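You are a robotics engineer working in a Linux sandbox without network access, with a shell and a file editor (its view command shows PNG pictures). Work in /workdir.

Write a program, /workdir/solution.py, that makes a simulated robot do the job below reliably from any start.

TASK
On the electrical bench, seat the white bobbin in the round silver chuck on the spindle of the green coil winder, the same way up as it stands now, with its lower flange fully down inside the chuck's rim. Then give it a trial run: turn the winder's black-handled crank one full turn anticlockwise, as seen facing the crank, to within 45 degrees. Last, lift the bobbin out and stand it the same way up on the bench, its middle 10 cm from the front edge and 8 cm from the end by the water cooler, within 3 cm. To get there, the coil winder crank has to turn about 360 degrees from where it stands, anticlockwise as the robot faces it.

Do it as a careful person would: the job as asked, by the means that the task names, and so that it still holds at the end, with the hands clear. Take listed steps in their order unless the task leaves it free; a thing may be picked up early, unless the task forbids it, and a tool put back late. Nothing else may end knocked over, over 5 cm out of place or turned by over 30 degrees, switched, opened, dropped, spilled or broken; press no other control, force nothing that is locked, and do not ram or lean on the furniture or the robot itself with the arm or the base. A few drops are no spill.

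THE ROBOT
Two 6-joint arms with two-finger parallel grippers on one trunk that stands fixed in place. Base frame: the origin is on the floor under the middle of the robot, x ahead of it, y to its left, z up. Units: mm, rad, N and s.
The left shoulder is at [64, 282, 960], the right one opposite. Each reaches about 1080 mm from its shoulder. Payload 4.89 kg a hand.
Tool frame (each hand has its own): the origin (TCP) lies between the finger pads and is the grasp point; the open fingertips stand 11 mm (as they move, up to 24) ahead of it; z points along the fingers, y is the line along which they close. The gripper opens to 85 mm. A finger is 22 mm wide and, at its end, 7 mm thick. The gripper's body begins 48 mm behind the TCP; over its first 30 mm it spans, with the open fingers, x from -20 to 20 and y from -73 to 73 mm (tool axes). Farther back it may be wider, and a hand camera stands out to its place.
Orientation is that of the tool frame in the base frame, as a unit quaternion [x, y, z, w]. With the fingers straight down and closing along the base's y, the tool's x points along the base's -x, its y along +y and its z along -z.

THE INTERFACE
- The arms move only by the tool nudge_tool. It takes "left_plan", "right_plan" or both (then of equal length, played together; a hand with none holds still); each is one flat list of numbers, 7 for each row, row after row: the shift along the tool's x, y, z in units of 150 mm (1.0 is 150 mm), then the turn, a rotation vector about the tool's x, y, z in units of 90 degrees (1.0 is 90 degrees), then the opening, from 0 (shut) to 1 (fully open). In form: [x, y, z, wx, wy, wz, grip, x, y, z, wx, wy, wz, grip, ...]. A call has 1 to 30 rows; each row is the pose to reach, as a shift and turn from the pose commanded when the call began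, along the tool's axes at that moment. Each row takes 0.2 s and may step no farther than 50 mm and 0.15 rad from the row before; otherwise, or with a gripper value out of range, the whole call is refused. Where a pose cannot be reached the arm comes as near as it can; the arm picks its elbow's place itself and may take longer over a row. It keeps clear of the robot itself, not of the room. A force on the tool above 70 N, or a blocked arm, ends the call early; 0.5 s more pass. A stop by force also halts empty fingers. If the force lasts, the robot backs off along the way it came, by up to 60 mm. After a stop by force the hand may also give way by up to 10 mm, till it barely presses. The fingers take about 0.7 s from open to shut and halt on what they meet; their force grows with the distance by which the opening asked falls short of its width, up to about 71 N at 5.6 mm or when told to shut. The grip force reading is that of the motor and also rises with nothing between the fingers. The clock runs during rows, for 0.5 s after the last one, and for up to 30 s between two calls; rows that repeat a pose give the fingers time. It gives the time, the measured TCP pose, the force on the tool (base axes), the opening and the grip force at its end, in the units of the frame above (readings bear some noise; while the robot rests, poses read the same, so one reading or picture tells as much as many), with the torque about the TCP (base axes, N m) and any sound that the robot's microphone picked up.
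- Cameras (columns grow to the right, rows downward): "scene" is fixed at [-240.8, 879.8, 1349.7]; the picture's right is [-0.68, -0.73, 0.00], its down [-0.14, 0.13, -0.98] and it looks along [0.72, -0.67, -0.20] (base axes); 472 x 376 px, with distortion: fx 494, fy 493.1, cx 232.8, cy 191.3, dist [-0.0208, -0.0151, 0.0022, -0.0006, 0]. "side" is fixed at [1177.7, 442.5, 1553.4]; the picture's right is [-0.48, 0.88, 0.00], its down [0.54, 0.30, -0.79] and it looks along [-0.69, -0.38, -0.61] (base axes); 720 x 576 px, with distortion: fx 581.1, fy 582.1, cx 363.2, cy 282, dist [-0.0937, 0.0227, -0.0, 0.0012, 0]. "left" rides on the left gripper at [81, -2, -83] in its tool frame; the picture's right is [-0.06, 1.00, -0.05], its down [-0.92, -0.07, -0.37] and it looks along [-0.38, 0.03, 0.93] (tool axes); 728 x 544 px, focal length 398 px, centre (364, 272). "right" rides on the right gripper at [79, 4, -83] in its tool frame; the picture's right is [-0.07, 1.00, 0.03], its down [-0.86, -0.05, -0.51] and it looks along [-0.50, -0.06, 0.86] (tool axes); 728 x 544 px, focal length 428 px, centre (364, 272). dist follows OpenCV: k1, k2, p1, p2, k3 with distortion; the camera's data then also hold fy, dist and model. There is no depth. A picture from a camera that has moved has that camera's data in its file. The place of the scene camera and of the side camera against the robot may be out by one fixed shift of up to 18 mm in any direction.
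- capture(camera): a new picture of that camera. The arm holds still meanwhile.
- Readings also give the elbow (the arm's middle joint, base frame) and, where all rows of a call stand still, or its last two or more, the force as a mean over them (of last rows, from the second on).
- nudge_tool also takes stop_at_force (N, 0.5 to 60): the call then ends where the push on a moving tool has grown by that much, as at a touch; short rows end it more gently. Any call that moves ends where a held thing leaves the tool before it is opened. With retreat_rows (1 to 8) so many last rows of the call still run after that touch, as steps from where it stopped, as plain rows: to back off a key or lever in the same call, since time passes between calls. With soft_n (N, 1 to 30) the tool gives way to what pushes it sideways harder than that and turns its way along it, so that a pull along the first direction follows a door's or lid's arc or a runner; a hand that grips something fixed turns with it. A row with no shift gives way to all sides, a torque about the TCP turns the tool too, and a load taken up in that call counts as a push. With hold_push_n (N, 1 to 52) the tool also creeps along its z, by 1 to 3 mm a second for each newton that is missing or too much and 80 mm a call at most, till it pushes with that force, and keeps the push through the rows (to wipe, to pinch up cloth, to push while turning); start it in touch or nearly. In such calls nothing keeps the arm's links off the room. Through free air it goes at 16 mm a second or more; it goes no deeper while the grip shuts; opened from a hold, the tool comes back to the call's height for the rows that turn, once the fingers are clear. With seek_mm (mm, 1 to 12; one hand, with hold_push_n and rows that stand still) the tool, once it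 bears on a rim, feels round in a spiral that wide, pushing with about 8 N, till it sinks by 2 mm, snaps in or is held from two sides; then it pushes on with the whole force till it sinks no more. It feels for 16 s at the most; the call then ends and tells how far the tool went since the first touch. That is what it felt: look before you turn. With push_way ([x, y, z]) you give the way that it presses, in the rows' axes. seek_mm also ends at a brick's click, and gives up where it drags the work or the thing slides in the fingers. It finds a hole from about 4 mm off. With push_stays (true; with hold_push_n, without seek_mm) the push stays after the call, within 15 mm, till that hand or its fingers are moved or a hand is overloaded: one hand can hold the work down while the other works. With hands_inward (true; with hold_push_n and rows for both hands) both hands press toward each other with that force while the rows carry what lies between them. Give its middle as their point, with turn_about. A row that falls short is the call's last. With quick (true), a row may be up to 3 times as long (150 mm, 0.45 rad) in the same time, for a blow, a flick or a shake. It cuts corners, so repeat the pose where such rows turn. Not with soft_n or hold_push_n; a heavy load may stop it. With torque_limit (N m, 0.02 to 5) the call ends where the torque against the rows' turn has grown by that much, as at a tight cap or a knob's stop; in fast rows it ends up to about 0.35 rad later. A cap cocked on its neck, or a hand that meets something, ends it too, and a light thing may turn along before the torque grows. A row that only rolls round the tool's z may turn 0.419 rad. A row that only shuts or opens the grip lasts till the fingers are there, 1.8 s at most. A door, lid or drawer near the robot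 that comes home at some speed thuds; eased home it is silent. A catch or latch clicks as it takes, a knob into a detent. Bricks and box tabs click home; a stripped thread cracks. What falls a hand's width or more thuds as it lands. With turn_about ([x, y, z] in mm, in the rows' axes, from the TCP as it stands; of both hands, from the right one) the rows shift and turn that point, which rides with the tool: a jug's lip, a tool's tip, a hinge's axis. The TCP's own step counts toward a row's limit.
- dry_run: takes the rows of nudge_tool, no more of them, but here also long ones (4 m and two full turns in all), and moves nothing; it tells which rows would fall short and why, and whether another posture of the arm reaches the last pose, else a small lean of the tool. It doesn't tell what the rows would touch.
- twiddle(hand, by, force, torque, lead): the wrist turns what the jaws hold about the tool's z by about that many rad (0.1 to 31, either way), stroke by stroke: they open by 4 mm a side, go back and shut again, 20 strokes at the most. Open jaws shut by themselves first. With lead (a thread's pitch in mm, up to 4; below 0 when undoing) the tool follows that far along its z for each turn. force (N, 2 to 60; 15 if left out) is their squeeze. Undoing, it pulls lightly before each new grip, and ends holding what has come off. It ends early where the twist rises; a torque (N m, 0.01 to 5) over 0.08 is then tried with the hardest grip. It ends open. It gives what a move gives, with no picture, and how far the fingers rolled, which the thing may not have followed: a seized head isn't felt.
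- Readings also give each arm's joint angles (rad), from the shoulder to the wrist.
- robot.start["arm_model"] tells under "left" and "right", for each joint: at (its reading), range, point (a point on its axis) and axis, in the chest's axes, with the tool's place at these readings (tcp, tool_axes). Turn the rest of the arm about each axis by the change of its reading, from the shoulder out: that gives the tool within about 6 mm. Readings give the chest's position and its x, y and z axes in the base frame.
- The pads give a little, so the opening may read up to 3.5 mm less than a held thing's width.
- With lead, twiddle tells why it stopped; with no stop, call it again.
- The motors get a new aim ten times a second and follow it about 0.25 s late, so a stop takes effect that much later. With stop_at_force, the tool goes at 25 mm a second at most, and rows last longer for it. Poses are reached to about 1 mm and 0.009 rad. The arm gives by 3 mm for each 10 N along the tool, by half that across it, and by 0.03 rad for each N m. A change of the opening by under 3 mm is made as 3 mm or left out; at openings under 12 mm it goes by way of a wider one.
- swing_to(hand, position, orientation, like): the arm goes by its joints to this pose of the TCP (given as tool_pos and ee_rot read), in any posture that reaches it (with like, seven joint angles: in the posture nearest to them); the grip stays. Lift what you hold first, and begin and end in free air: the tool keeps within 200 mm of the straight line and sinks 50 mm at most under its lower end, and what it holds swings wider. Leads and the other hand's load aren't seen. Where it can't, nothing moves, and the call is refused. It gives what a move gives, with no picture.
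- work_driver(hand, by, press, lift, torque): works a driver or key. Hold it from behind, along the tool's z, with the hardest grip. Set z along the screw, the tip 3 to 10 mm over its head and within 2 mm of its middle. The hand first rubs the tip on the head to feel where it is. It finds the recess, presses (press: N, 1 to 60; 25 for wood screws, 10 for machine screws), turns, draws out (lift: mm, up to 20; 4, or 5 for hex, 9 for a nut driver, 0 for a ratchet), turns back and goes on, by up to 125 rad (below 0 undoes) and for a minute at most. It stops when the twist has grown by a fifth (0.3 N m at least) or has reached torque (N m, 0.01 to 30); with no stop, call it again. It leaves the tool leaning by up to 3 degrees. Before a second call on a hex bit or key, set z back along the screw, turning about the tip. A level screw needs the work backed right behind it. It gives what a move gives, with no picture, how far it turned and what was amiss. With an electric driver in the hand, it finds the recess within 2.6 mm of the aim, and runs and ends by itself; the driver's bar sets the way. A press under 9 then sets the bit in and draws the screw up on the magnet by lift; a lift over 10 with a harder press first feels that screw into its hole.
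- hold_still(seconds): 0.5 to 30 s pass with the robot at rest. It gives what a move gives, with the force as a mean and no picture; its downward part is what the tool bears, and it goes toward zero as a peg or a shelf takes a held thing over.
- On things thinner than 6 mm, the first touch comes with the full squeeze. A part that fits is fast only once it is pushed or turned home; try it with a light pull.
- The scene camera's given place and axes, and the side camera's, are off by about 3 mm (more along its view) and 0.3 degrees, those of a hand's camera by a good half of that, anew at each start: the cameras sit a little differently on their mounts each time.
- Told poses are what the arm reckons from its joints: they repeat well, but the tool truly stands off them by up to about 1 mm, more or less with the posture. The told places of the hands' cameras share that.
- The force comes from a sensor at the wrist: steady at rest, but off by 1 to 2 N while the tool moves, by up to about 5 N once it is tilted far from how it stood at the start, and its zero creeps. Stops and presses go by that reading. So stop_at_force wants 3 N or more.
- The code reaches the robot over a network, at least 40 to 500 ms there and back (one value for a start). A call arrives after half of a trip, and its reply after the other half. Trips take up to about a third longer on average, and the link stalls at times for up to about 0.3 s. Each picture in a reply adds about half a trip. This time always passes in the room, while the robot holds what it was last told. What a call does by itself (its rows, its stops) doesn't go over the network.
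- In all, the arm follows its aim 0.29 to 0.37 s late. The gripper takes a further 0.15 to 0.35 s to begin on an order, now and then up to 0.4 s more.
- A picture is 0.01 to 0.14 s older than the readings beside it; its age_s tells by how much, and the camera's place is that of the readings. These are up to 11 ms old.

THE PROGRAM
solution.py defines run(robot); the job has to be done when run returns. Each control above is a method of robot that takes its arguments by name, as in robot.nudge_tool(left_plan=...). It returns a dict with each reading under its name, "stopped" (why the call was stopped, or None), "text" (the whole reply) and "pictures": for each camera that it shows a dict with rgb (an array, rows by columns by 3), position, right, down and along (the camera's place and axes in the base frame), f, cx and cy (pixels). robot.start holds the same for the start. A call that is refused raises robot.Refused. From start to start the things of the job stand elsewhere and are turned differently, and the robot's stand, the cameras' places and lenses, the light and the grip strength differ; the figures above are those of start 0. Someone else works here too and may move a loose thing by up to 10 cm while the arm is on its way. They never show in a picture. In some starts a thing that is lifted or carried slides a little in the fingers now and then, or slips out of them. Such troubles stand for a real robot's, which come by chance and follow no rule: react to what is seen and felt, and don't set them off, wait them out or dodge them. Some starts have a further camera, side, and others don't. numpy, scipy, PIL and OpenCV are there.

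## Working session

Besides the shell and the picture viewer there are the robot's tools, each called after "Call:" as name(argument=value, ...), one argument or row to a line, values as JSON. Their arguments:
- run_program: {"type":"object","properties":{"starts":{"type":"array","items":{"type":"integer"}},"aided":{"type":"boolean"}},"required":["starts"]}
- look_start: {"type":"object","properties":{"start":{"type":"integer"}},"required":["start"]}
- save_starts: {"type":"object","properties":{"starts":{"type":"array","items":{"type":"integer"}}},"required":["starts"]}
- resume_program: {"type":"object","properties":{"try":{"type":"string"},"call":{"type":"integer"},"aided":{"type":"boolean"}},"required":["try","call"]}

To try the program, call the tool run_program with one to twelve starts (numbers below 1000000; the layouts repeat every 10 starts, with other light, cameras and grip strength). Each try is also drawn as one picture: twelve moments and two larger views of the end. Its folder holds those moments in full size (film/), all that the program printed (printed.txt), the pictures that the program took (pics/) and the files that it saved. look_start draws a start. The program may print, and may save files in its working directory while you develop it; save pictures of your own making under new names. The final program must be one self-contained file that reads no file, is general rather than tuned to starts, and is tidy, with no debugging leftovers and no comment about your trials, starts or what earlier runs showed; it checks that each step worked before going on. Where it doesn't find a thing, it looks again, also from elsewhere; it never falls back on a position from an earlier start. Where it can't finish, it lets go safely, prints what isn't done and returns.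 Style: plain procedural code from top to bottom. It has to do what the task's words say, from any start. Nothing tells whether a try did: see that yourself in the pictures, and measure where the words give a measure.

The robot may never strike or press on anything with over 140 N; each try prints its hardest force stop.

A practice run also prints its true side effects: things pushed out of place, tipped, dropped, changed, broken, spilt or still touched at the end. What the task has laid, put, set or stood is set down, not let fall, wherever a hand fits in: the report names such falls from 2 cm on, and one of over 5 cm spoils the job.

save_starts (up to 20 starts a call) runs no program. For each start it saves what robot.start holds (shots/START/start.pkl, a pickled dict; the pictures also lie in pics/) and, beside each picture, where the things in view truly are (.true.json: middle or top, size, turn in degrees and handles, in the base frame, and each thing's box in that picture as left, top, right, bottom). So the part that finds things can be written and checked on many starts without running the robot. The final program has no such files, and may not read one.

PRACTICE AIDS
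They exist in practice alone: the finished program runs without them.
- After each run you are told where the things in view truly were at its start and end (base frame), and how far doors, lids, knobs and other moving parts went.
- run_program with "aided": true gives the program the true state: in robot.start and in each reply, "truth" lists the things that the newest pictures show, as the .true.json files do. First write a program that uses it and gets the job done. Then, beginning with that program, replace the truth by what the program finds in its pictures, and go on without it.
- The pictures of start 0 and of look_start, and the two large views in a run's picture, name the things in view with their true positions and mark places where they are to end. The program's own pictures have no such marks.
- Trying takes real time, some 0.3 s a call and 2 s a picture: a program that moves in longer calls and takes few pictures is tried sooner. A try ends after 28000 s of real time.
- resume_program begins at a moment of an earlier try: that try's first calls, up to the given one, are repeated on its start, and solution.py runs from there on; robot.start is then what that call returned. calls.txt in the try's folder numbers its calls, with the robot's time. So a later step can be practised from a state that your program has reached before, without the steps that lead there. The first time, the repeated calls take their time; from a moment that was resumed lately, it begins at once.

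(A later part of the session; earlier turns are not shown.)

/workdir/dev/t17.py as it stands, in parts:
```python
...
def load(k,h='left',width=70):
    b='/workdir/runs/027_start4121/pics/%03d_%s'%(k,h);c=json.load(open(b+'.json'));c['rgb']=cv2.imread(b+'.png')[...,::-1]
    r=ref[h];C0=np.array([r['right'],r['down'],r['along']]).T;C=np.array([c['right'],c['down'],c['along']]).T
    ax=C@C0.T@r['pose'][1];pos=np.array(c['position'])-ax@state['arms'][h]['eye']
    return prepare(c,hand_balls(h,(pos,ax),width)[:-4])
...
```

View /workdir/runs/031_start53262/film.png

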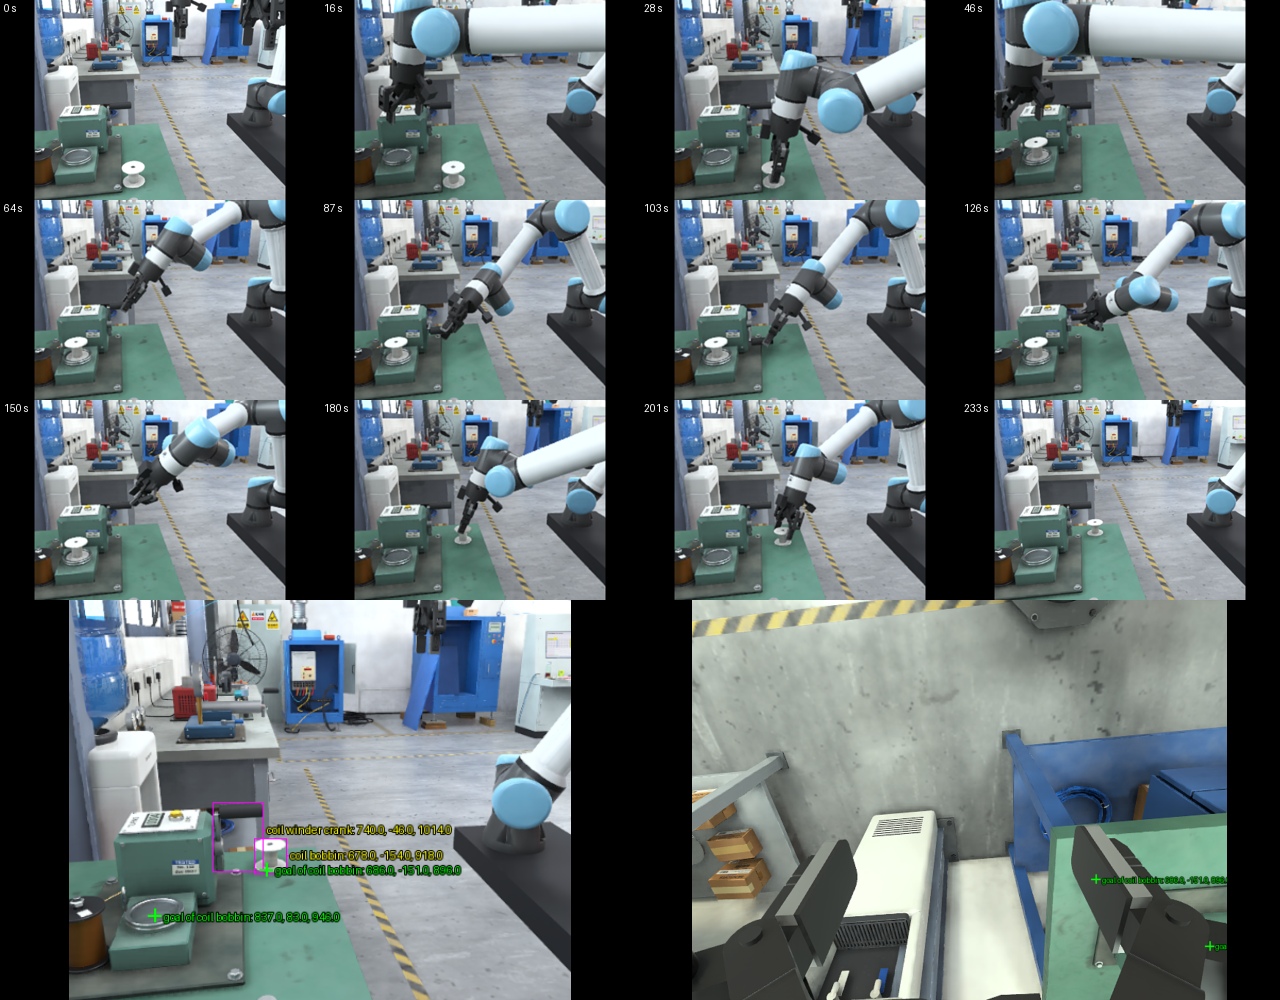

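View /workdir/runs/031_start97606/film.png

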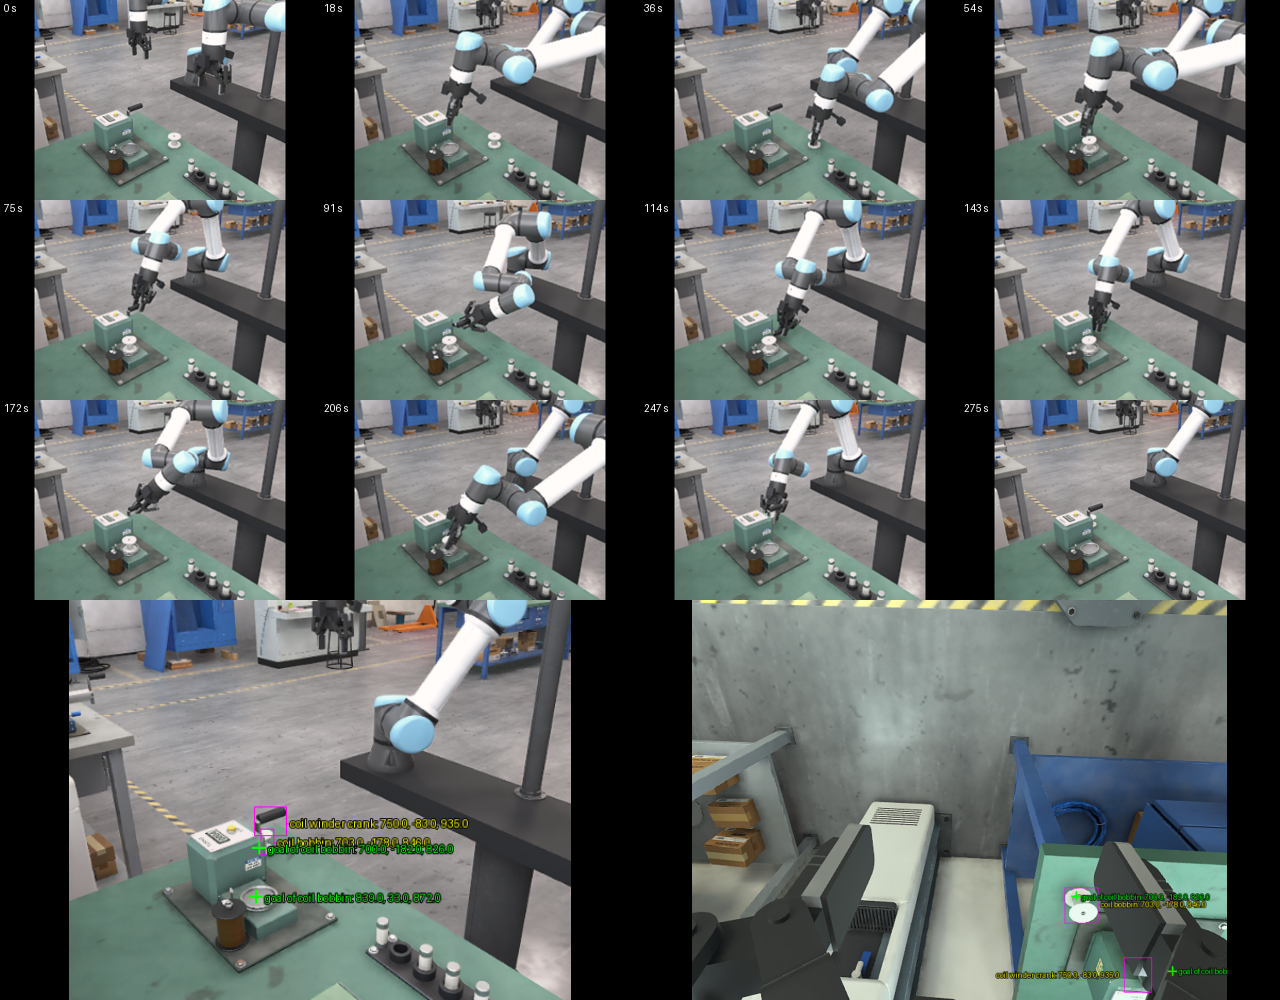

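```bash
cd /workdir/dev && cat > seatm.py <<'E'
import sys,glob,json,os,numpy as np
from PIL import Image,ImageDraw
CH={0:(814,151,958),1:(762,-44,855),2:(837,83,946),3:(950,101,832),4:(828,101,855),5:(818,-51,943),6:(839,33,872),7:(807,141,872),8:(829,36,951),9:(840,-70,934)}
ds=sorted(glob.glob('../runs/'+sys.argv[1])); W=320
im=Image.new('RGB',(4*W,W*((len(ds)+3)//4)))
for k,d in enumerate(ds):
    n=int(d.split('start')[1]); fs=sorted(glob.glob(d+'/pics/*.png'))[4:]
    num=[int(os.path.basename(f)[:3]) for f in fs]
    i=int(np.argmax(np.diff(num)))-2
    f=fs[i]; c=json.load(open(f[:-3]+'json'))
    p=np.array(CH[n%10],float)+[0,0,15]-c['position']; z=p@c['along']
    u,v=c['cx']+c['f']*(p@c['right'])/z,c['cy']+c['f']*(p@c['down'])/z
    t=Image.open(f).crop((int(u-110),int(v-110),int(u+110),int(v+110))).resize((W,W),Image.LANCZOS)
    ImageDraw.Draw(t).text((4,4),f'{n} {os.path.basename(f)}',fill=(255,0,0)); im.paste(t,(k%4*W,k//4*W))
im.save('/tmp/seat.png')
E
python seatm.py '031_*'; ls ../runs/031_start53262/pics/*.png | tail -18 | xargs -n1 basename | tr '\n' ' '; echo; ls ../runs/031_start97606/pics/*.png | tail -18 | xargs -n1 basename | tr '\n' ' '
python - <<'E'
import glob,os
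from PIL import Image,ImageDraw
im=Image.new('RGB',(1456,544))
for r,n in enumerate((53262,97606)):
    fs=sorted(glob.glob(f'/workdir/runs/031_start{n}/pics/*.png'))[-12:-8]
    for k,f in enumerate(fs):
        t=Image.open(f).resize((364,272)); ImageDraw.Draw(t).text((4,4),f'{n} {os.path.basename(f)}',fill=(255,0,0)); im.paste(t,(k*364,r*272))
im.save('/tmp/slip.png')
E
```

```text
044_right.png 096_left.png 097_right.png 101_left.png 103_left.png 105_left.png 108_left.png 115_left.png 119_right.png 121_right.png 123_right.png 126_right.png 129_right.png 131_right.png 137_right.png 139_right.png 143_left.png 144_right.png 
045_right.png 101_left.png 102_right.png 106_left.png 108_left.png 110_left.png 112_left.png 118_left.png 122_right.png 124_right.png 126_right.png 129_right.png 132_right.png 135_right.png 140_right.png 142_right.png 146_left.png 147_right.png 
```

View /tmp/seat.png

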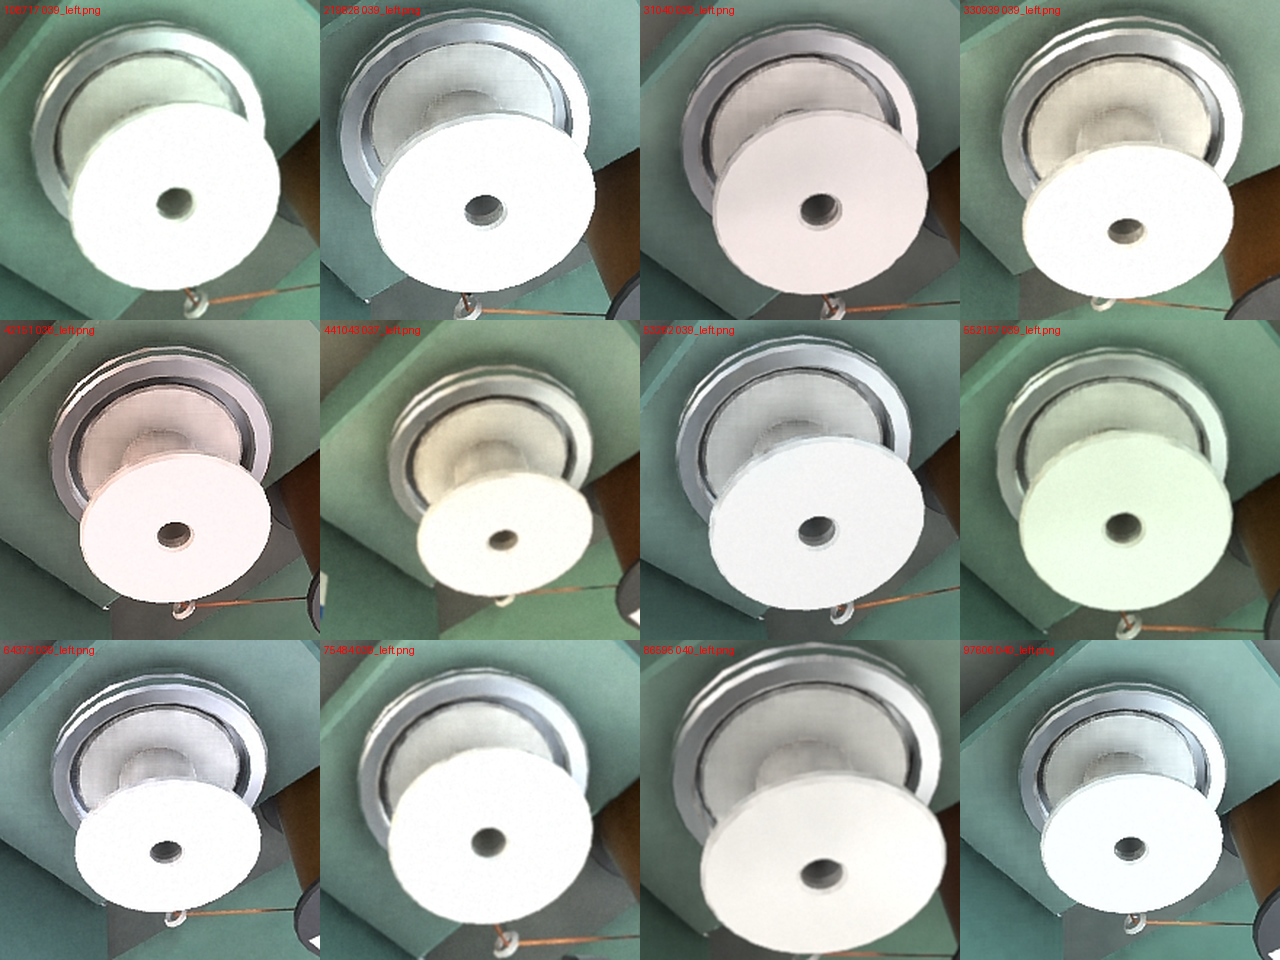

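View /tmp/slip.png

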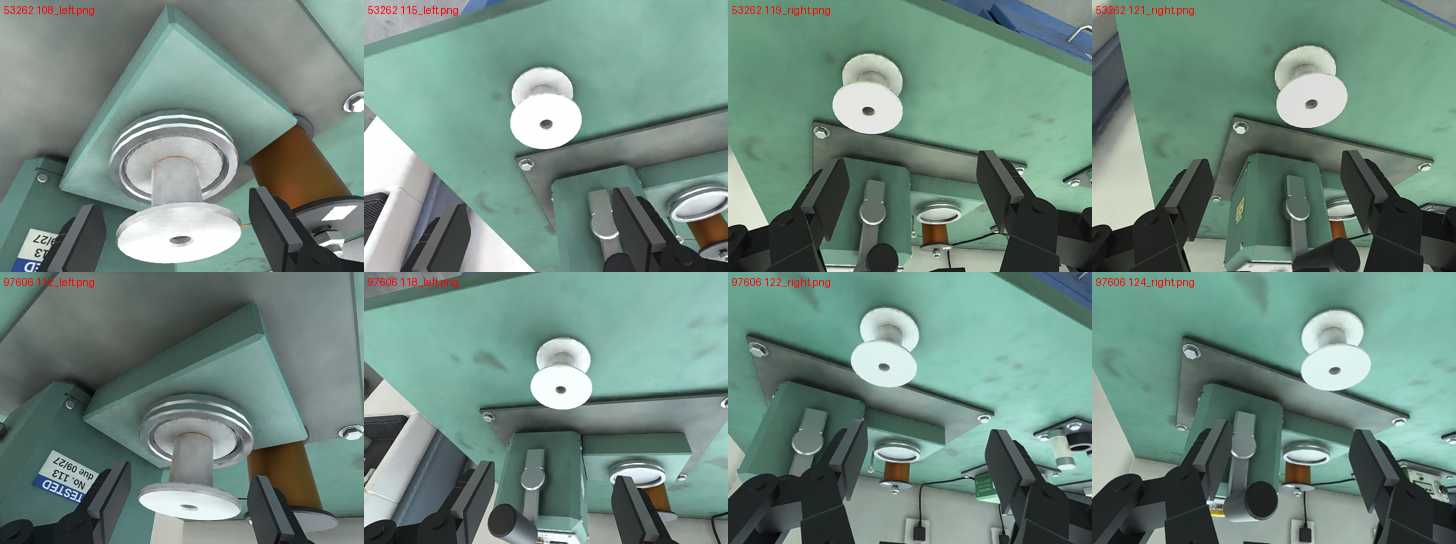

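Call:
run_program(
  starts=[603180,614291,625302,636413,647524,658635,669746,670857,681968,692079,703185,714296],
)

```text
start 603180: the program ran to its end; ended at 202 s after 104 calls; force stops 0; side effects: none; picture: runs/032_start603180/film.png
truly, at the start (base frame, mm): coil bobbin middle [783.0, 302.0, 929.0], turned -149.0 degrees; coil winder chuck top [814.0, 151.0, 958.0], turned -86.0 degrees; coil winder crank middle [720.0, 16.0, 1028.0], turned to -0.0 degrees (shut 0.0, open 360.0); coil winder zero button middle [801.0, 22.0, 1058.0], slid to -0.0 (shut 0.0, open 4.0); cartridge fuse middle [683.0, 373.0, 944.0], turned -60.0 degrees
truly, at the end (base frame, mm): coil bobbin middle [660.0, -100.0, 929.0], turned -100.0 degrees; coil winder chuck top [814.0, 151.0, 958.0], turned -86.0 degrees; coil winder crank middle [720.0, 16.0, 1028.0], turned to 360.5 degrees (shut 0.0, open 360.0)
truly, parts that move: coil winder crank turns from 0 (shut) to 360 (open) degrees: -0 at the start, -0.1 to 360.5 on the way, 360.5 at the end; coil winder zero button slides from 0 (shut) to 4 (open) mm: -0 at the start, -0 to -0 on the way, -0 at the end; coil winder spindle turns from 0 (shut) to 360 (open) degrees: -0 at the start, -0.2 to 1442.1 on the way, 1442.1 at the end; coil winder supply spool turns from 0 (shut) to 360 (open) degrees: 0 at the start, 0 to 689.7 on the way, 689.7 at the end; fuse tester test button slides from 0 (shut) to 4 (open) mm: -0 at the start, -0 to -0 on the way, -0 at the end; electrical bench pliers drawer slides from 0 (shut) to 348 (open) mm: 0 at the start, 0 to 0 on the way, 0 at the end; electrical bench bobbins drawer slides from 0 (shut) to 348 (open) mm: 0 at the start, 0 to 0 on the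 way, 0 at the end

start 614291: the program ran to its end; ended at 232 s after 103 calls; force stops 0; side effects: none; picture: runs/032_start614291/film.png
truly, at the start (base frame, mm): coil bobbin middle [723.0, 107.0, 830.0], turned 111.0 degrees; coil winder chuck top [762.0, -43.0, 855.0], turned -142.0 degrees; coil winder crank middle [616.0, -42.0, 917.0], turned to -0.0 degrees (shut 0.0, open 360.0); coil winder zero button middle [661.0, -99.0, 943.0], slid to -0.0 (shut 0.0, open 4.0); cartridge fuse middle [879.0, 193.0, 843.0], turned -142.0 degrees; cartridge fuse middle [919.0, 224.0, 843.0], turned -142.0 degrees; coil winder spindle middle [762.0, -43.0, 852.0], turned to -0.0 degrees (shut 0.0, open 360.0); coil winder supply spool middle [831.0, -86.0, 852.0], turned to 0.0 degrees (shut 0.0, open 360.0); cartridge fuse middle [958.0, 255.0, 843.0], turned -142.0 degrees; cartridge fuse middle [997.0, 286.0, 843.0], turned -142.0 degrees
truly, at the end (base frame, mm): coil bobbin middle [517.0, -60.0, 830.0], turned 116.0 degrees; coil winder chuck top [762.0, -43.0, 855.0], turned -142.0 degrees; coil winder crank middle [617.0, -42.0, 917.0], turned to 361.0 degrees (shut 0.0, open 360.0)
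truly, parts that move: coil winder crank turns from 0 (shut) to 360 (open) degrees: -0 at the start, -0 to 361 on the way, 361 at the end; coil winder zero button slides from 0 (shut) to 4 (open) mm: -0 at the start, -0 to -0 on the way, -0 at the end; coil winder spindle turns from 0 (shut) to 360 (open) degrees: -0 at the start, -0 to 1444.2 on the way, 1444.2 at the end; coil winder supply spool turns from 0 (shut) to 360 (open) degrees: 0 at the start, 0 to 596.3 on the way, 596.3 at the end; fuse tester test button slides from 0 (shut) to 4 (open) mm: -0 at the start, -0 to -0 on the way, -0 at the end; electrical bench pliers drawer slides from 0 (shut) to 309 (open) mm: 48.2 at the start, 48.2 to 48.2 on the way, 48.2 at the end

start 625302: the program ran to its end; ended at 236 s after 104 calls; force stops 0; side effects: none; picture: runs/032_start625302/film.png
truly, at the start (base frame, mm): coil bobbin middle [691.0, 143.0, 918.0], turned 74.0 degrees; coil winder chuck top [837.0, 83.0, 946.0], turned -89.0 degrees; coil winder crank middle [740.0, -45.0, 1014.0], turned to -0.0 degrees (shut 0.0, open 360.0); coil winder zero button middle [819.0, -43.0, 1043.0], slid to -0.0 (shut 0.0, open 4.0); cartridge fuse middle [694.0, 298.0, 932.0], turned -64.0 degrees
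truly, at the end (base frame, mm): coil bobbin middle [677.0, -149.0, 918.0], turned 62.0 degrees; coil winder chuck top [837.0, 83.0, 946.0], turned -89.0 degrees; coil winder crank middle [740.0, -45.0, 1014.0], turned to 360.0 degrees (shut 0.0, open 360.0)
truly, parts that move: coil winder crank turns from 0 (shut) to 360 (open) degrees: -0 at the start, -0 to 360 on the way, 360 at the end; coil winder zero button slides from 0 (shut) to 4 (open) mm: -0 at the start, -0 to -0 on the way, -0 at the end; coil winder spindle turns from 0 (shut) to 360 (open) degrees: -0 at the start, -0 to 1439.9 on the way, 1439.9 at the end; coil winder supply spool turns from 0 (shut) to 360 (open) degrees: 0 at the start, 0 to 0.5 on the way, 0.5 at the end; fuse tester test button slides from 0 (shut) to 4 (open) mm: -0 at the start, -0 to -0 on the way, -0 at the end; electrical bench pliers drawer slides from 0 (shut) to 340 (open) mm: 0 at the start, 0 to 0 on the way, 0 at the end; electrical bench bobbins drawer slides from 0 (shut) to 340 (open) mm: 0 at the start, 0 to 0 on the way, 0 at the end

start 636413: the program ran to its end; ended at 237 s after 117 calls; force stops 0; side effects: none; picture: runs/032_start636413/film.png
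truly, at the start (base frame, mm): coil bobbin middle [746.0, 114.0, 806.0], turned 136.0 degrees; coil winder chuck top [950.0, 101.0, 832.0], turned -84.0 degrees; coil winder crank middle [873.0, -19.0, 893.0], turned to -0.0 degrees (shut 0.0, open 360.0)
truly, at the end (base frame, mm): coil bobbin middle [835.0, -114.0, 806.0], turned 161.0 degrees; coil winder chuck top [950.0, 101.0, 832.0], turned -84.0 degrees; coil winder crank middle [873.0, -20.0, 893.0], turned to 357.6 degrees (shut 0.0, open 360.0)
truly, parts that move: coil winder crank turns from 0 (shut) to 360 (open) degrees: -0 at the start, -0.2 to 357.6 on the way, 357.6 at the end; coil winder spindle turns from 0 (shut) to 360 (open) degrees: -0 at the start, -0.8 to 1430.3 on the way, 1430.3 at the end; coil winder supply spool turns from 0 (shut) to 360 (open) degrees: 0 at the start, 0 to 505.7 on the way, 505.7 at the end; coil winder zero button slides from 0 (shut) to 4 (open) mm: -0 at the start, -0 to -0 on the way, -0 at the end; fuse tester test button slides from 0 (shut) to 4 (open) mm: -0 at the start, -0 to -0 on the way, -0 at the end; electrical bench pliers drawer slides from 0 (shut) to 303 (open) mm: 48.1 at the start, 48.1 to 48.1 on the way, 48.1 at the end; electrical bench bobbins drawer slides from 0 (shut) to 303 (open) mm: 0 at the start, 0 to 0 on the way, 0 at the end

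start 647524: the program ran to its end; ended at 250 s after 103 calls; force stops 0; side effects: none; picture: runs/032_start647524/film.png
truly, at the start (base frame, mm): coil bobbin middle [682.0, 184.0, 829.0], turned 106.0 degrees; coil winder chuck top [828.0, 101.0, 855.0], turned -89.0 degrees; coil winder crank middle [738.0, -16.0, 918.0], turned to -0.0 degrees (shut 0.0, open 360.0); cartridge fuse middle [709.0, 308.0, 844.0], turned -125.0 degrees; cartridge fuse middle [709.0, 390.0, 844.0], turned -89.0 degrees; cartridge fuse middle [708.0, 443.0, 844.0], turned -89.0 degrees; cartridge fuse middle [708.0, 495.0, 844.0], turned -89.0 degrees; fuse tester test button middle [851.0, 450.0, 852.0], slid to -0.0 (shut 0.0, open 4.0); coil winder spindle middle [828.0, 101.0, 853.0], turned to -0.0 degrees (shut 0.0, open 360.0); coil winder zero button middle [810.0, -15.0, 945.0], slid to -0.0 (shut 0.0, open 4.0); coil winder supply spool middle [905.0, 130.0, 853.0], turned to 0.0 degrees (shut 0.0, open 360.0); electrical bench pliers drawer middle [702.0, 388.0, 682.0], slid to 59.9 (shut 0.0, open 313.0)
truly, at the end (base frame, mm): coil bobbin middle [687.0, -110.0, 829.0], turned 140.0 degrees; coil winder chuck top [828.0, 101.0, 855.0], turned -89.0 degrees; coil winder crank middle [738.0, -15.0, 918.0], turned to 362.8 degrees (shut 0.0, open 360.0)
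truly, parts that move: coil winder crank turns from 0 (shut) to 360 (open) degrees: -0 at the start, -0 to 362.8 on the way, 362.8 at the end; fuse tester test button slides from 0 (shut) to 4 (open) mm: -0 at the start, -0 to -0 on the way, -0 at the end; coil winder spindle turns from 0 (shut) to 360 (open) degrees: -0 at the start, -0 to 1451.1 on the way, 1451.1 at the end; coil winder zero button slides from 0 (shut) to 4 (open) mm: -0 at the start, -0 to -0 on the way, -0 at the end; coil winder supply spool turns from 0 (shut) to 360 (open) degrees: 0 at the start, 0 to 453.1 on the way, 453.1 at the end; electrical bench pliers drawer slides from 0 (shut) to 313 (open) mm: 59.9 at the start, 59.9 to 59.9 on the way, 59.9 at the end; electrical bench bobbins drawer slides from 0 (shut) to 313 (open) mm: 0 at the start, 0 to 0 on the way, 0 at the end

start 658635: the program ran to its end; ended at 213 s after 104 calls; force stops 0; side effects: none; picture: runs/032_start658635/film.png
truly, at the start (base frame, mm): coil bobbin middle [663.0, 109.0, 914.0], turned 94.0 degrees; coil winder chuck top [818.0, -51.0, 943.0], turned -95.0 degrees; coil winder crank middle [707.0, -168.0, 1011.0], turned to -0.0 degrees (shut 0.0, open 360.0); coil winder zero button middle [786.0, -174.0, 1040.0], slid to -0.0 (shut 0.0, open 4.0); cartridge fuse middle [714.0, 221.0, 929.0], turned -95.0 degrees; cartridge fuse middle [719.0, 277.0, 929.0], turned -95.0 degrees
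truly, at the end (base frame, mm): coil bobbin middle [635.0, -270.0, 914.0], turned 85.0 degrees; coil winder chuck top [818.0, -51.0, 943.0], turned -95.0 degrees; coil winder crank middle [707.0, -170.0, 1011.0], turned to 355.0 degrees (shut 0.0, open 360.0)
truly, parts that move: coil winder crank turns from 0 (shut) to 360 (open) degrees: -0 at the start, -0 to 355 on the way, 355 at the end; coil winder zero button slides from 0 (shut) to 4 (open) mm: -0 at the start, -0 to -0 on the way, -0 at the end; coil winder spindle turns from 0 (shut) to 360 (open) degrees: -0 at the start, -0.1 to 1420 on the way, 1420 at the end; coil winder supply spool turns from 0 (shut) to 360 (open) degrees: 0 at the start, 0 to 257.2 on the way, 257.2 at the end; fuse tester test button slides from 0 (shut) to 4 (open) mm: -0 at the start, -0 to -0 on the way, -0 at the end; electrical bench pliers drawer slides from 0 (shut) to 341 (open) mm: 0 at the start, 0 to 0 on the way, 0 at the end; electrical bench bobbins drawer slides from 0 (shut) to 341 (open) mm: 0 at the start, 0 to 0 on the way, 0 at the end

start 669746: the program ran to its end; ended at 92 s after 61 calls; force stops 0; side effects: none; picture: runs/032_start669746/film.png
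truly, at the start (base frame, mm): coil bobbin middle [652.0, 62.0, 846.0], turned 10.0 degrees; coil winder chuck top [839.0, 33.0, 872.0], turned -89.0 degrees; coil winder crank middle [750.0, -85.0, 935.0], turned to -0.0 degrees (shut 0.0, open 360.0); cartridge fuse middle [722.0, 230.0, 859.0], turned -115.0 degrees; cartridge fuse middle [716.0, 321.0, 859.0], turned -89.0 degrees; cartridge fuse middle [715.0, 372.0, 859.0], turned -89.0 degrees; coil winder zero button middle [823.0, -83.0, 961.0], slid to -0.0 (shut 0.0, open 4.0); cartridge fuse middle [714.0, 424.0, 859.0], turned -89.0 degrees; coil winder spindle middle [839.0, 33.0, 870.0], turned to -0.0 degrees (shut 0.0, open 360.0)
truly, at the end (base frame, mm): coil bobbin middle [704.0, 72.0, 851.0], turned 81.0 degrees; coil winder chuck top [839.0, 33.0, 872.0], turned -89.0 degrees; coil winder crank middle [750.0, -85.0, 935.0], turned to -0.0 degrees (shut 0.0, open 360.0)
truly, parts that move: coil winder crank turns from 0 (shut) to 360 (open) degrees: -0 at the start, -0 to -0 on the way, -0 at the end; coil winder zero button slides from 0 (shut) to 4 (open) mm: -0 at the start, -0 to -0 on the way, -0 at the end; coil winder spindle turns from 0 (shut) to 360 (open) degrees: -0 at the start, -0 to -0 on the way, -0 at the end; coil winder supply spool turns from 0 (shut) to 360 (open) degrees: 0 at the start, 0 to 0 on the way, 0 at the end; fuse tester test button slides from 0 (shut) to 4 (open) mm: -0 at the start, -0 to -0 on the way, -0 at the end; electrical bench pliers drawer slides from 0 (shut) to 313 (open) mm: 0 at the start, 0 to 0 on the way, 0 at the end; electrical bench bobbins drawer slides from 0 (shut) to 313 (open) mm: 0 at the start, 0 to 0 on the way, 0 at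 the end
Not done: seat the bobbin in the chuck; turn the crank; stand the bobbin on the bench; see that the crank has stayed at one turn. Reason: the bobbin is not standing anywhere in sight

start 670857: the program ran to its end; ended at 206 s after 103 calls; force stops 0; side effects: none; picture: runs/032_start670857/film.png
truly, at the start (base frame, mm): coil bobbin middle [721.0, 265.0, 847.0], turned 128.0 degrees; coil winder chuck top [807.0, 141.0, 872.0], turned -86.0 degrees; coil winder crank middle [722.0, 19.0, 935.0], turned to -0.0 degrees (shut 0.0, open 360.0); cartridge fuse middle [659.0, 349.0, 861.0], turned -67.0 degrees; coil winder zero button middle [795.0, 24.0, 962.0], slid to -0.0 (shut 0.0, open 4.0); cartridge fuse middle [672.0, 426.0, 861.0], turned -86.0 degrees; cartridge fuse middle [669.0, 478.0, 861.0], turned -86.0 degrees; coil winder spindle middle [807.0, 141.0, 870.0], turned to -0.0 degrees (shut 0.0, open 360.0); cartridge fuse middle [665.0, 529.0, 861.0], turned -86.0 degrees
truly, at the end (base frame, mm): coil bobbin middle [675.0, -74.0, 847.0], turned -149.0 degrees; coil winder chuck top [807.0, 141.0, 872.0], turned -86.0 degrees; coil winder crank middle [722.0, 19.0, 935.0], turned to 360.0 degrees (shut 0.0, open 360.0)
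truly, parts that move: coil winder crank turns from 0 (shut) to 360 (open) degrees: -0 at the start, -0 to 360 on the way, 360 at the end; coil winder zero button slides from 0 (shut) to 4 (open) mm: -0 at the start, -0 to -0 on the way, -0 at the end; coil winder spindle turns from 0 (shut) to 360 (open) degrees: -0 at the start, -0 to 1439.9 on the way, 1439.9 at the end; coil winder supply spool turns from 0 (shut) to 360 (open) degrees: 0 at the start, 0 to 313.6 on the way, 313.6 at the end; fuse tester test button slides from 0 (shut) to 4 (open) mm: -0 at the start, -0 to -0 on the way, -0 at the end; electrical bench pliers drawer slides from 0 (shut) to 315 (open) mm: 60.2 at the start, 60.2 to 60.2 on the way, 60.2 at the end; electrical bench bobbins drawer slides from 0 (shut) to 315 (open) mm: 0 at the start, 0 to 0 on the way, 0 at the end

start 681968: the program ran to its end; ended at 229 s after 103 calls; force stops 0; side effects: none; picture: runs/032_start681968/film.png
truly, at the start (base frame, mm): coil bobbin middle [613.0, 185.0, 923.0], turned -139.0 degrees; coil winder chuck top [829.0, 36.0, 951.0], turned -92.0 degrees; coil winder crank middle [723.0, -86.0, 1020.0], turned to -0.0 degrees (shut 0.0, open 360.0); cartridge fuse middle [712.0, 306.0, 939.0], turned -92.0 degrees; coil winder zero button middle [803.0, -89.0, 1049.0], slid to -0.0 (shut 0.0, open 4.0); cartridge fuse middle [714.0, 361.0, 939.0], turned -92.0 degrees; cartridge fuse middle [716.0, 415.0, 939.0], turned -92.0 degrees; coil winder spindle middle [829.0, 36.0, 949.0], turned to -0.0 degrees (shut 0.0, open 360.0); cartridge fuse middle [718.0, 469.0, 939.0], turned -92.0 degrees
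truly, at the end (base frame, mm): coil bobbin middle [658.0, -196.0, 923.0], turned -111.0 degrees; coil winder chuck top [829.0, 36.0, 951.0], turned -92.0 degrees; coil winder crank middle [723.0, -87.0, 1020.0], turned to 358.3 degrees (shut 0.0, open 360.0)
truly, parts that move: coil winder crank turns from 0 (shut) to 360 (open) degrees: -0 at the start, -0.3 to 358.3 on the way, 358.3 at the end; coil winder zero button slides from 0 (shut) to 4 (open) mm: -0 at the start, -0 to -0 on the way, -0 at the end; coil winder spindle turns from 0 (shut) to 360 (open) degrees: -0 at the start, -1.2 to 1433.3 on the way, 1433.3 at the end; coil winder supply spool turns from 0 (shut) to 360 (open) degrees: 0 at the start, 0 to 577.8 on the way, 577.8 at the end; fuse tester test button slides from 0 (shut) to 4 (open) mm: -0 at the start, -0 to -0 on the way, -0 at the end; electrical bench pliers drawer slides from 0 (shut) to 343 (open) mm: 30.6 at the start, 30.6 to 30.6 on the way, 30.6 at the end; electrical bench bobbins drawer slides from 0 (shut) to 343 (open) mm: 62.5 at the start, 62.5 to 62.5 on the way, 62.5 at the end

start 692079: the program ran to its end; ended at 273 s after 156 calls; force stops 0; side effects: none; picture: runs/032_start692079/film.png
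truly, at the start (base frame, mm): coil bobbin middle [605.0, -104.0, 906.0], turned -122.0 degrees; coil winder chuck top [840.0, -71.0, 934.0], turned -96.0 degrees; coil winder crank middle [729.0, -183.0, 1001.0], turned to -0.0 degrees (shut 0.0, open 360.0); coil winder zero button middle [806.0, -191.0, 1030.0], slid to -0.0 (shut 0.0, open 4.0)
truly, at the end (base frame, mm): coil bobbin middle [652.0, -281.0, 906.0], turned -42.0 degrees; coil winder chuck top [840.0, -71.0, 934.0], turned -96.0 degrees; coil winder crank middle [729.0, -183.0, 1001.0], turned to 360.2 degrees (shut 0.0, open 360.0)
truly, parts that move: coil winder crank turns from 0 (shut) to 360 (open) degrees: -0 at the start, -0 to 360.2 on the way, 360.2 at the end; coil winder zero button slides from 0 (shut) to 4 (open) mm: -0 at the start, -0 to -0 on the way, -0 at the end; coil winder spindle turns from 0 (shut) to 360 (open) degrees: -0 at the start, -0 to 1440.8 on the way, 1440.8 at the end; coil winder supply spool turns from 0 (shut) to 360 (open) degrees: 0 at the start, 0 to 682.8 on the way, 682.6 at the end; fuse tester test button slides from 0 (shut) to 4 (open) mm: -0 at the start, -0 to -0 on the way, -0 at the end; electrical bench pliers drawer slides from 0 (shut) to 336 (open) mm: 0 at the start, 0 to 0 on the way, 0 at the end; electrical bench bobbins drawer slides from 0 (shut) to 336 (open) mm: 0 at the start, 0 to 0 on the way, 0 at the end

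start 703185: the program ran to its end; ended at 205 s after 103 calls; force stops 0; side effects: none; picture: runs/032_start703185/film.png
truly, at the start (base frame, mm): coil bobbin middle [663.0, 110.0, 914.0], turned 94.0 degrees; coil winder chuck top [818.0, -51.0, 943.0], turned -95.0 degrees; coil winder crank middle [707.0, -168.0, 1011.0], turned to -0.0 degrees (shut 0.0, open 360.0); coil winder zero button middle [786.0, -174.0, 1040.0], slid to -0.0 (shut 0.0, open 4.0)
truly, at the end (base frame, mm): coil bobbin middle [635.0, -265.0, 914.0], turned 100.0 degrees; coil winder chuck top [818.0, -51.0, 943.0], turned -95.0 degrees; coil winder crank middle [707.0, -167.0, 1011.0], turned to 361.8 degrees (shut 0.0, open 360.0)
truly, parts that move: coil winder crank turns from 0 (shut) to 360 (open) degrees: -0 at the start, -0 to 361.8 on the way, 361.8 at the end; coil winder zero button slides from 0 (shut) to 4 (open) mm: -0 at the start, -0 to -0 on the way, -0 at the end; coil winder spindle turns from 0 (shut) to 360 (open) degrees: -0 at the start, -0 to 1447.1 on the way, 1447.1 at the end; coil winder supply spool turns from 0 (shut) to 360 (open) degrees: 0 at the start, 0 to 592.2 on the way, 592.2 at the end; fuse tester test button slides from 0 (shut) to 4 (open) mm: -0 at the start, -0 to -0 on the way, -0 at the end; electrical bench pliers drawer slides from 0 (shut) to 341 (open) mm: 0 at the start, 0 to 0 on the way, 0 at the end; electrical bench bobbins drawer slides from 0 (shut) to 341 (open) mm: 0 at the start, 0 to 0 on the way, 0 at the end

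start 714296: the program ran to its end; ended at 204 s after 103 calls; force stops 0; side effects: none; picture: runs/032_start714296/film.png
truly, at the start (base frame, mm): coil bobbin middle [652.0, 62.0, 846.0], turned 10.0 degrees; coil winder chuck top [839.0, 33.0, 872.0], turned -89.0 degrees; coil winder crank middle [750.0, -85.0, 935.0], turned to -0.0 degrees (shut 0.0, open 360.0); cartridge fuse middle [722.0, 230.0, 859.0], turned -115.0 degrees; coil winder zero button middle [823.0, -83.0, 961.0], slid to -0.0 (shut 0.0, open 4.0); cartridge fuse middle [716.0, 321.0, 859.0], turned -89.0 degrees; coil winder spindle middle [839.0, 33.0, 870.0], turned to -0.0 degrees (shut 0.0, open 360.0); cartridge fuse middle [715.0, 372.0, 859.0], turned -89.0 degrees; cartridge fuse middle [714.0, 424.0, 859.0], turned -89.0 degrees
truly, at the end (base frame, mm): coil bobbin middle [705.0, -172.0, 846.0], turned 93.0 degrees; coil winder chuck top [839.0, 33.0, 872.0], turned -89.0 degrees; coil winder crank middle [750.0, -82.0, 935.0], turned to 365.7 degrees (shut 0.0, open 360.0)
truly, parts that move: coil winder crank turns from 0 (shut) to 360 (open) degrees: -0 at the start, -0 to 365.7 on the way, 365.7 at the end; coil winder zero button slides from 0 (shut) to 4 (open) mm: -0 at the start, -0 to -0 on the way, -0 at the end; coil winder spindle turns from 0 (shut) to 360 (open) degrees: -0 at the start, -0 to 1462.7 on the way, 1462.7 at the end; coil winder supply spool turns from 0 (shut) to 360 (open) degrees: 0 at the start, 0 to 683.4 on the way, 683.4 at the end; fuse tester test button slides from 0 (shut) to 4 (open) mm: -0 at the start, -0 to -0 on the way, -0 at the end; electrical bench pliers drawer slides from 0 (shut) to 313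 (open) mm: 0 at the start, 0 to 0 on the way, 0 at the end; electrical bench bobbins drawer slides from 0 (shut) to 313 (open) mm: 0 at the start, 0 to 0 on the way, 0 at the end
```

```bash
cd /workdir/dev && cat > pm.py <<'E'
import sys,glob,os
from PIL import Image,ImageDraw
fs=sorted(glob.glob(f'/workdir/runs/{sys.argv[1]}/pics/*.png'))
fs=[f for f in fs if int(sys.argv[2])<=int(os.path.basename(f)[:3])<=int(sys.argv[3])][:20]
im=Image.new('RGB',(1456,272*((len(fs)+3)//4)))
for k,f in enumerate(fs):
    t=Image.open(f).resize((364,272)); ImageDraw.Draw(t).text((4,4),os.path.basename(f),fill=(255,0,0)); im.paste(t,(k%4*364,k//4*272))
im.save(sys.argv[4])
E
python pm.py 032_start669746 16 62 /tmp/a.png; python pm.py 032_start692079 16 82 /tmp/b.png; sed -n 18,45p ../runs/032_start669746/calls.txt | tr '\n' ';'
```

```text
18 27.6 s nudge_tool;19 27.7 s capture;20 29.9 s nudge_tool;21 32.7 s nudge_tool;22 35.1 s nudge_tool;23 37.3 s nudge_tool;24 37.4 s capture;25 39.9 s nudge_tool;26 40.0 s capture;27 41.6 s nudge_tool;28 41.7 s capture;29 43.8 s nudge_tool;30 43.9 s capture;31 47.2 s nudge_tool;32 47.3 s capture;33 49.0 s nudge_tool;34 49.1 s capture;35 50.9 s nudge_tool;36 51.0 s capture;37 53.7 s nudge_tool;38 53.8 s capture;39 56.4 s nudge_tool;40 58.8 s nudge_tool;41 61.2 s nudge_tool;42 63.4 s nudge_tool;43 63.4 s capture;44 66.8 s nudge_tool;45 69.6 s nudge_tool;
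```

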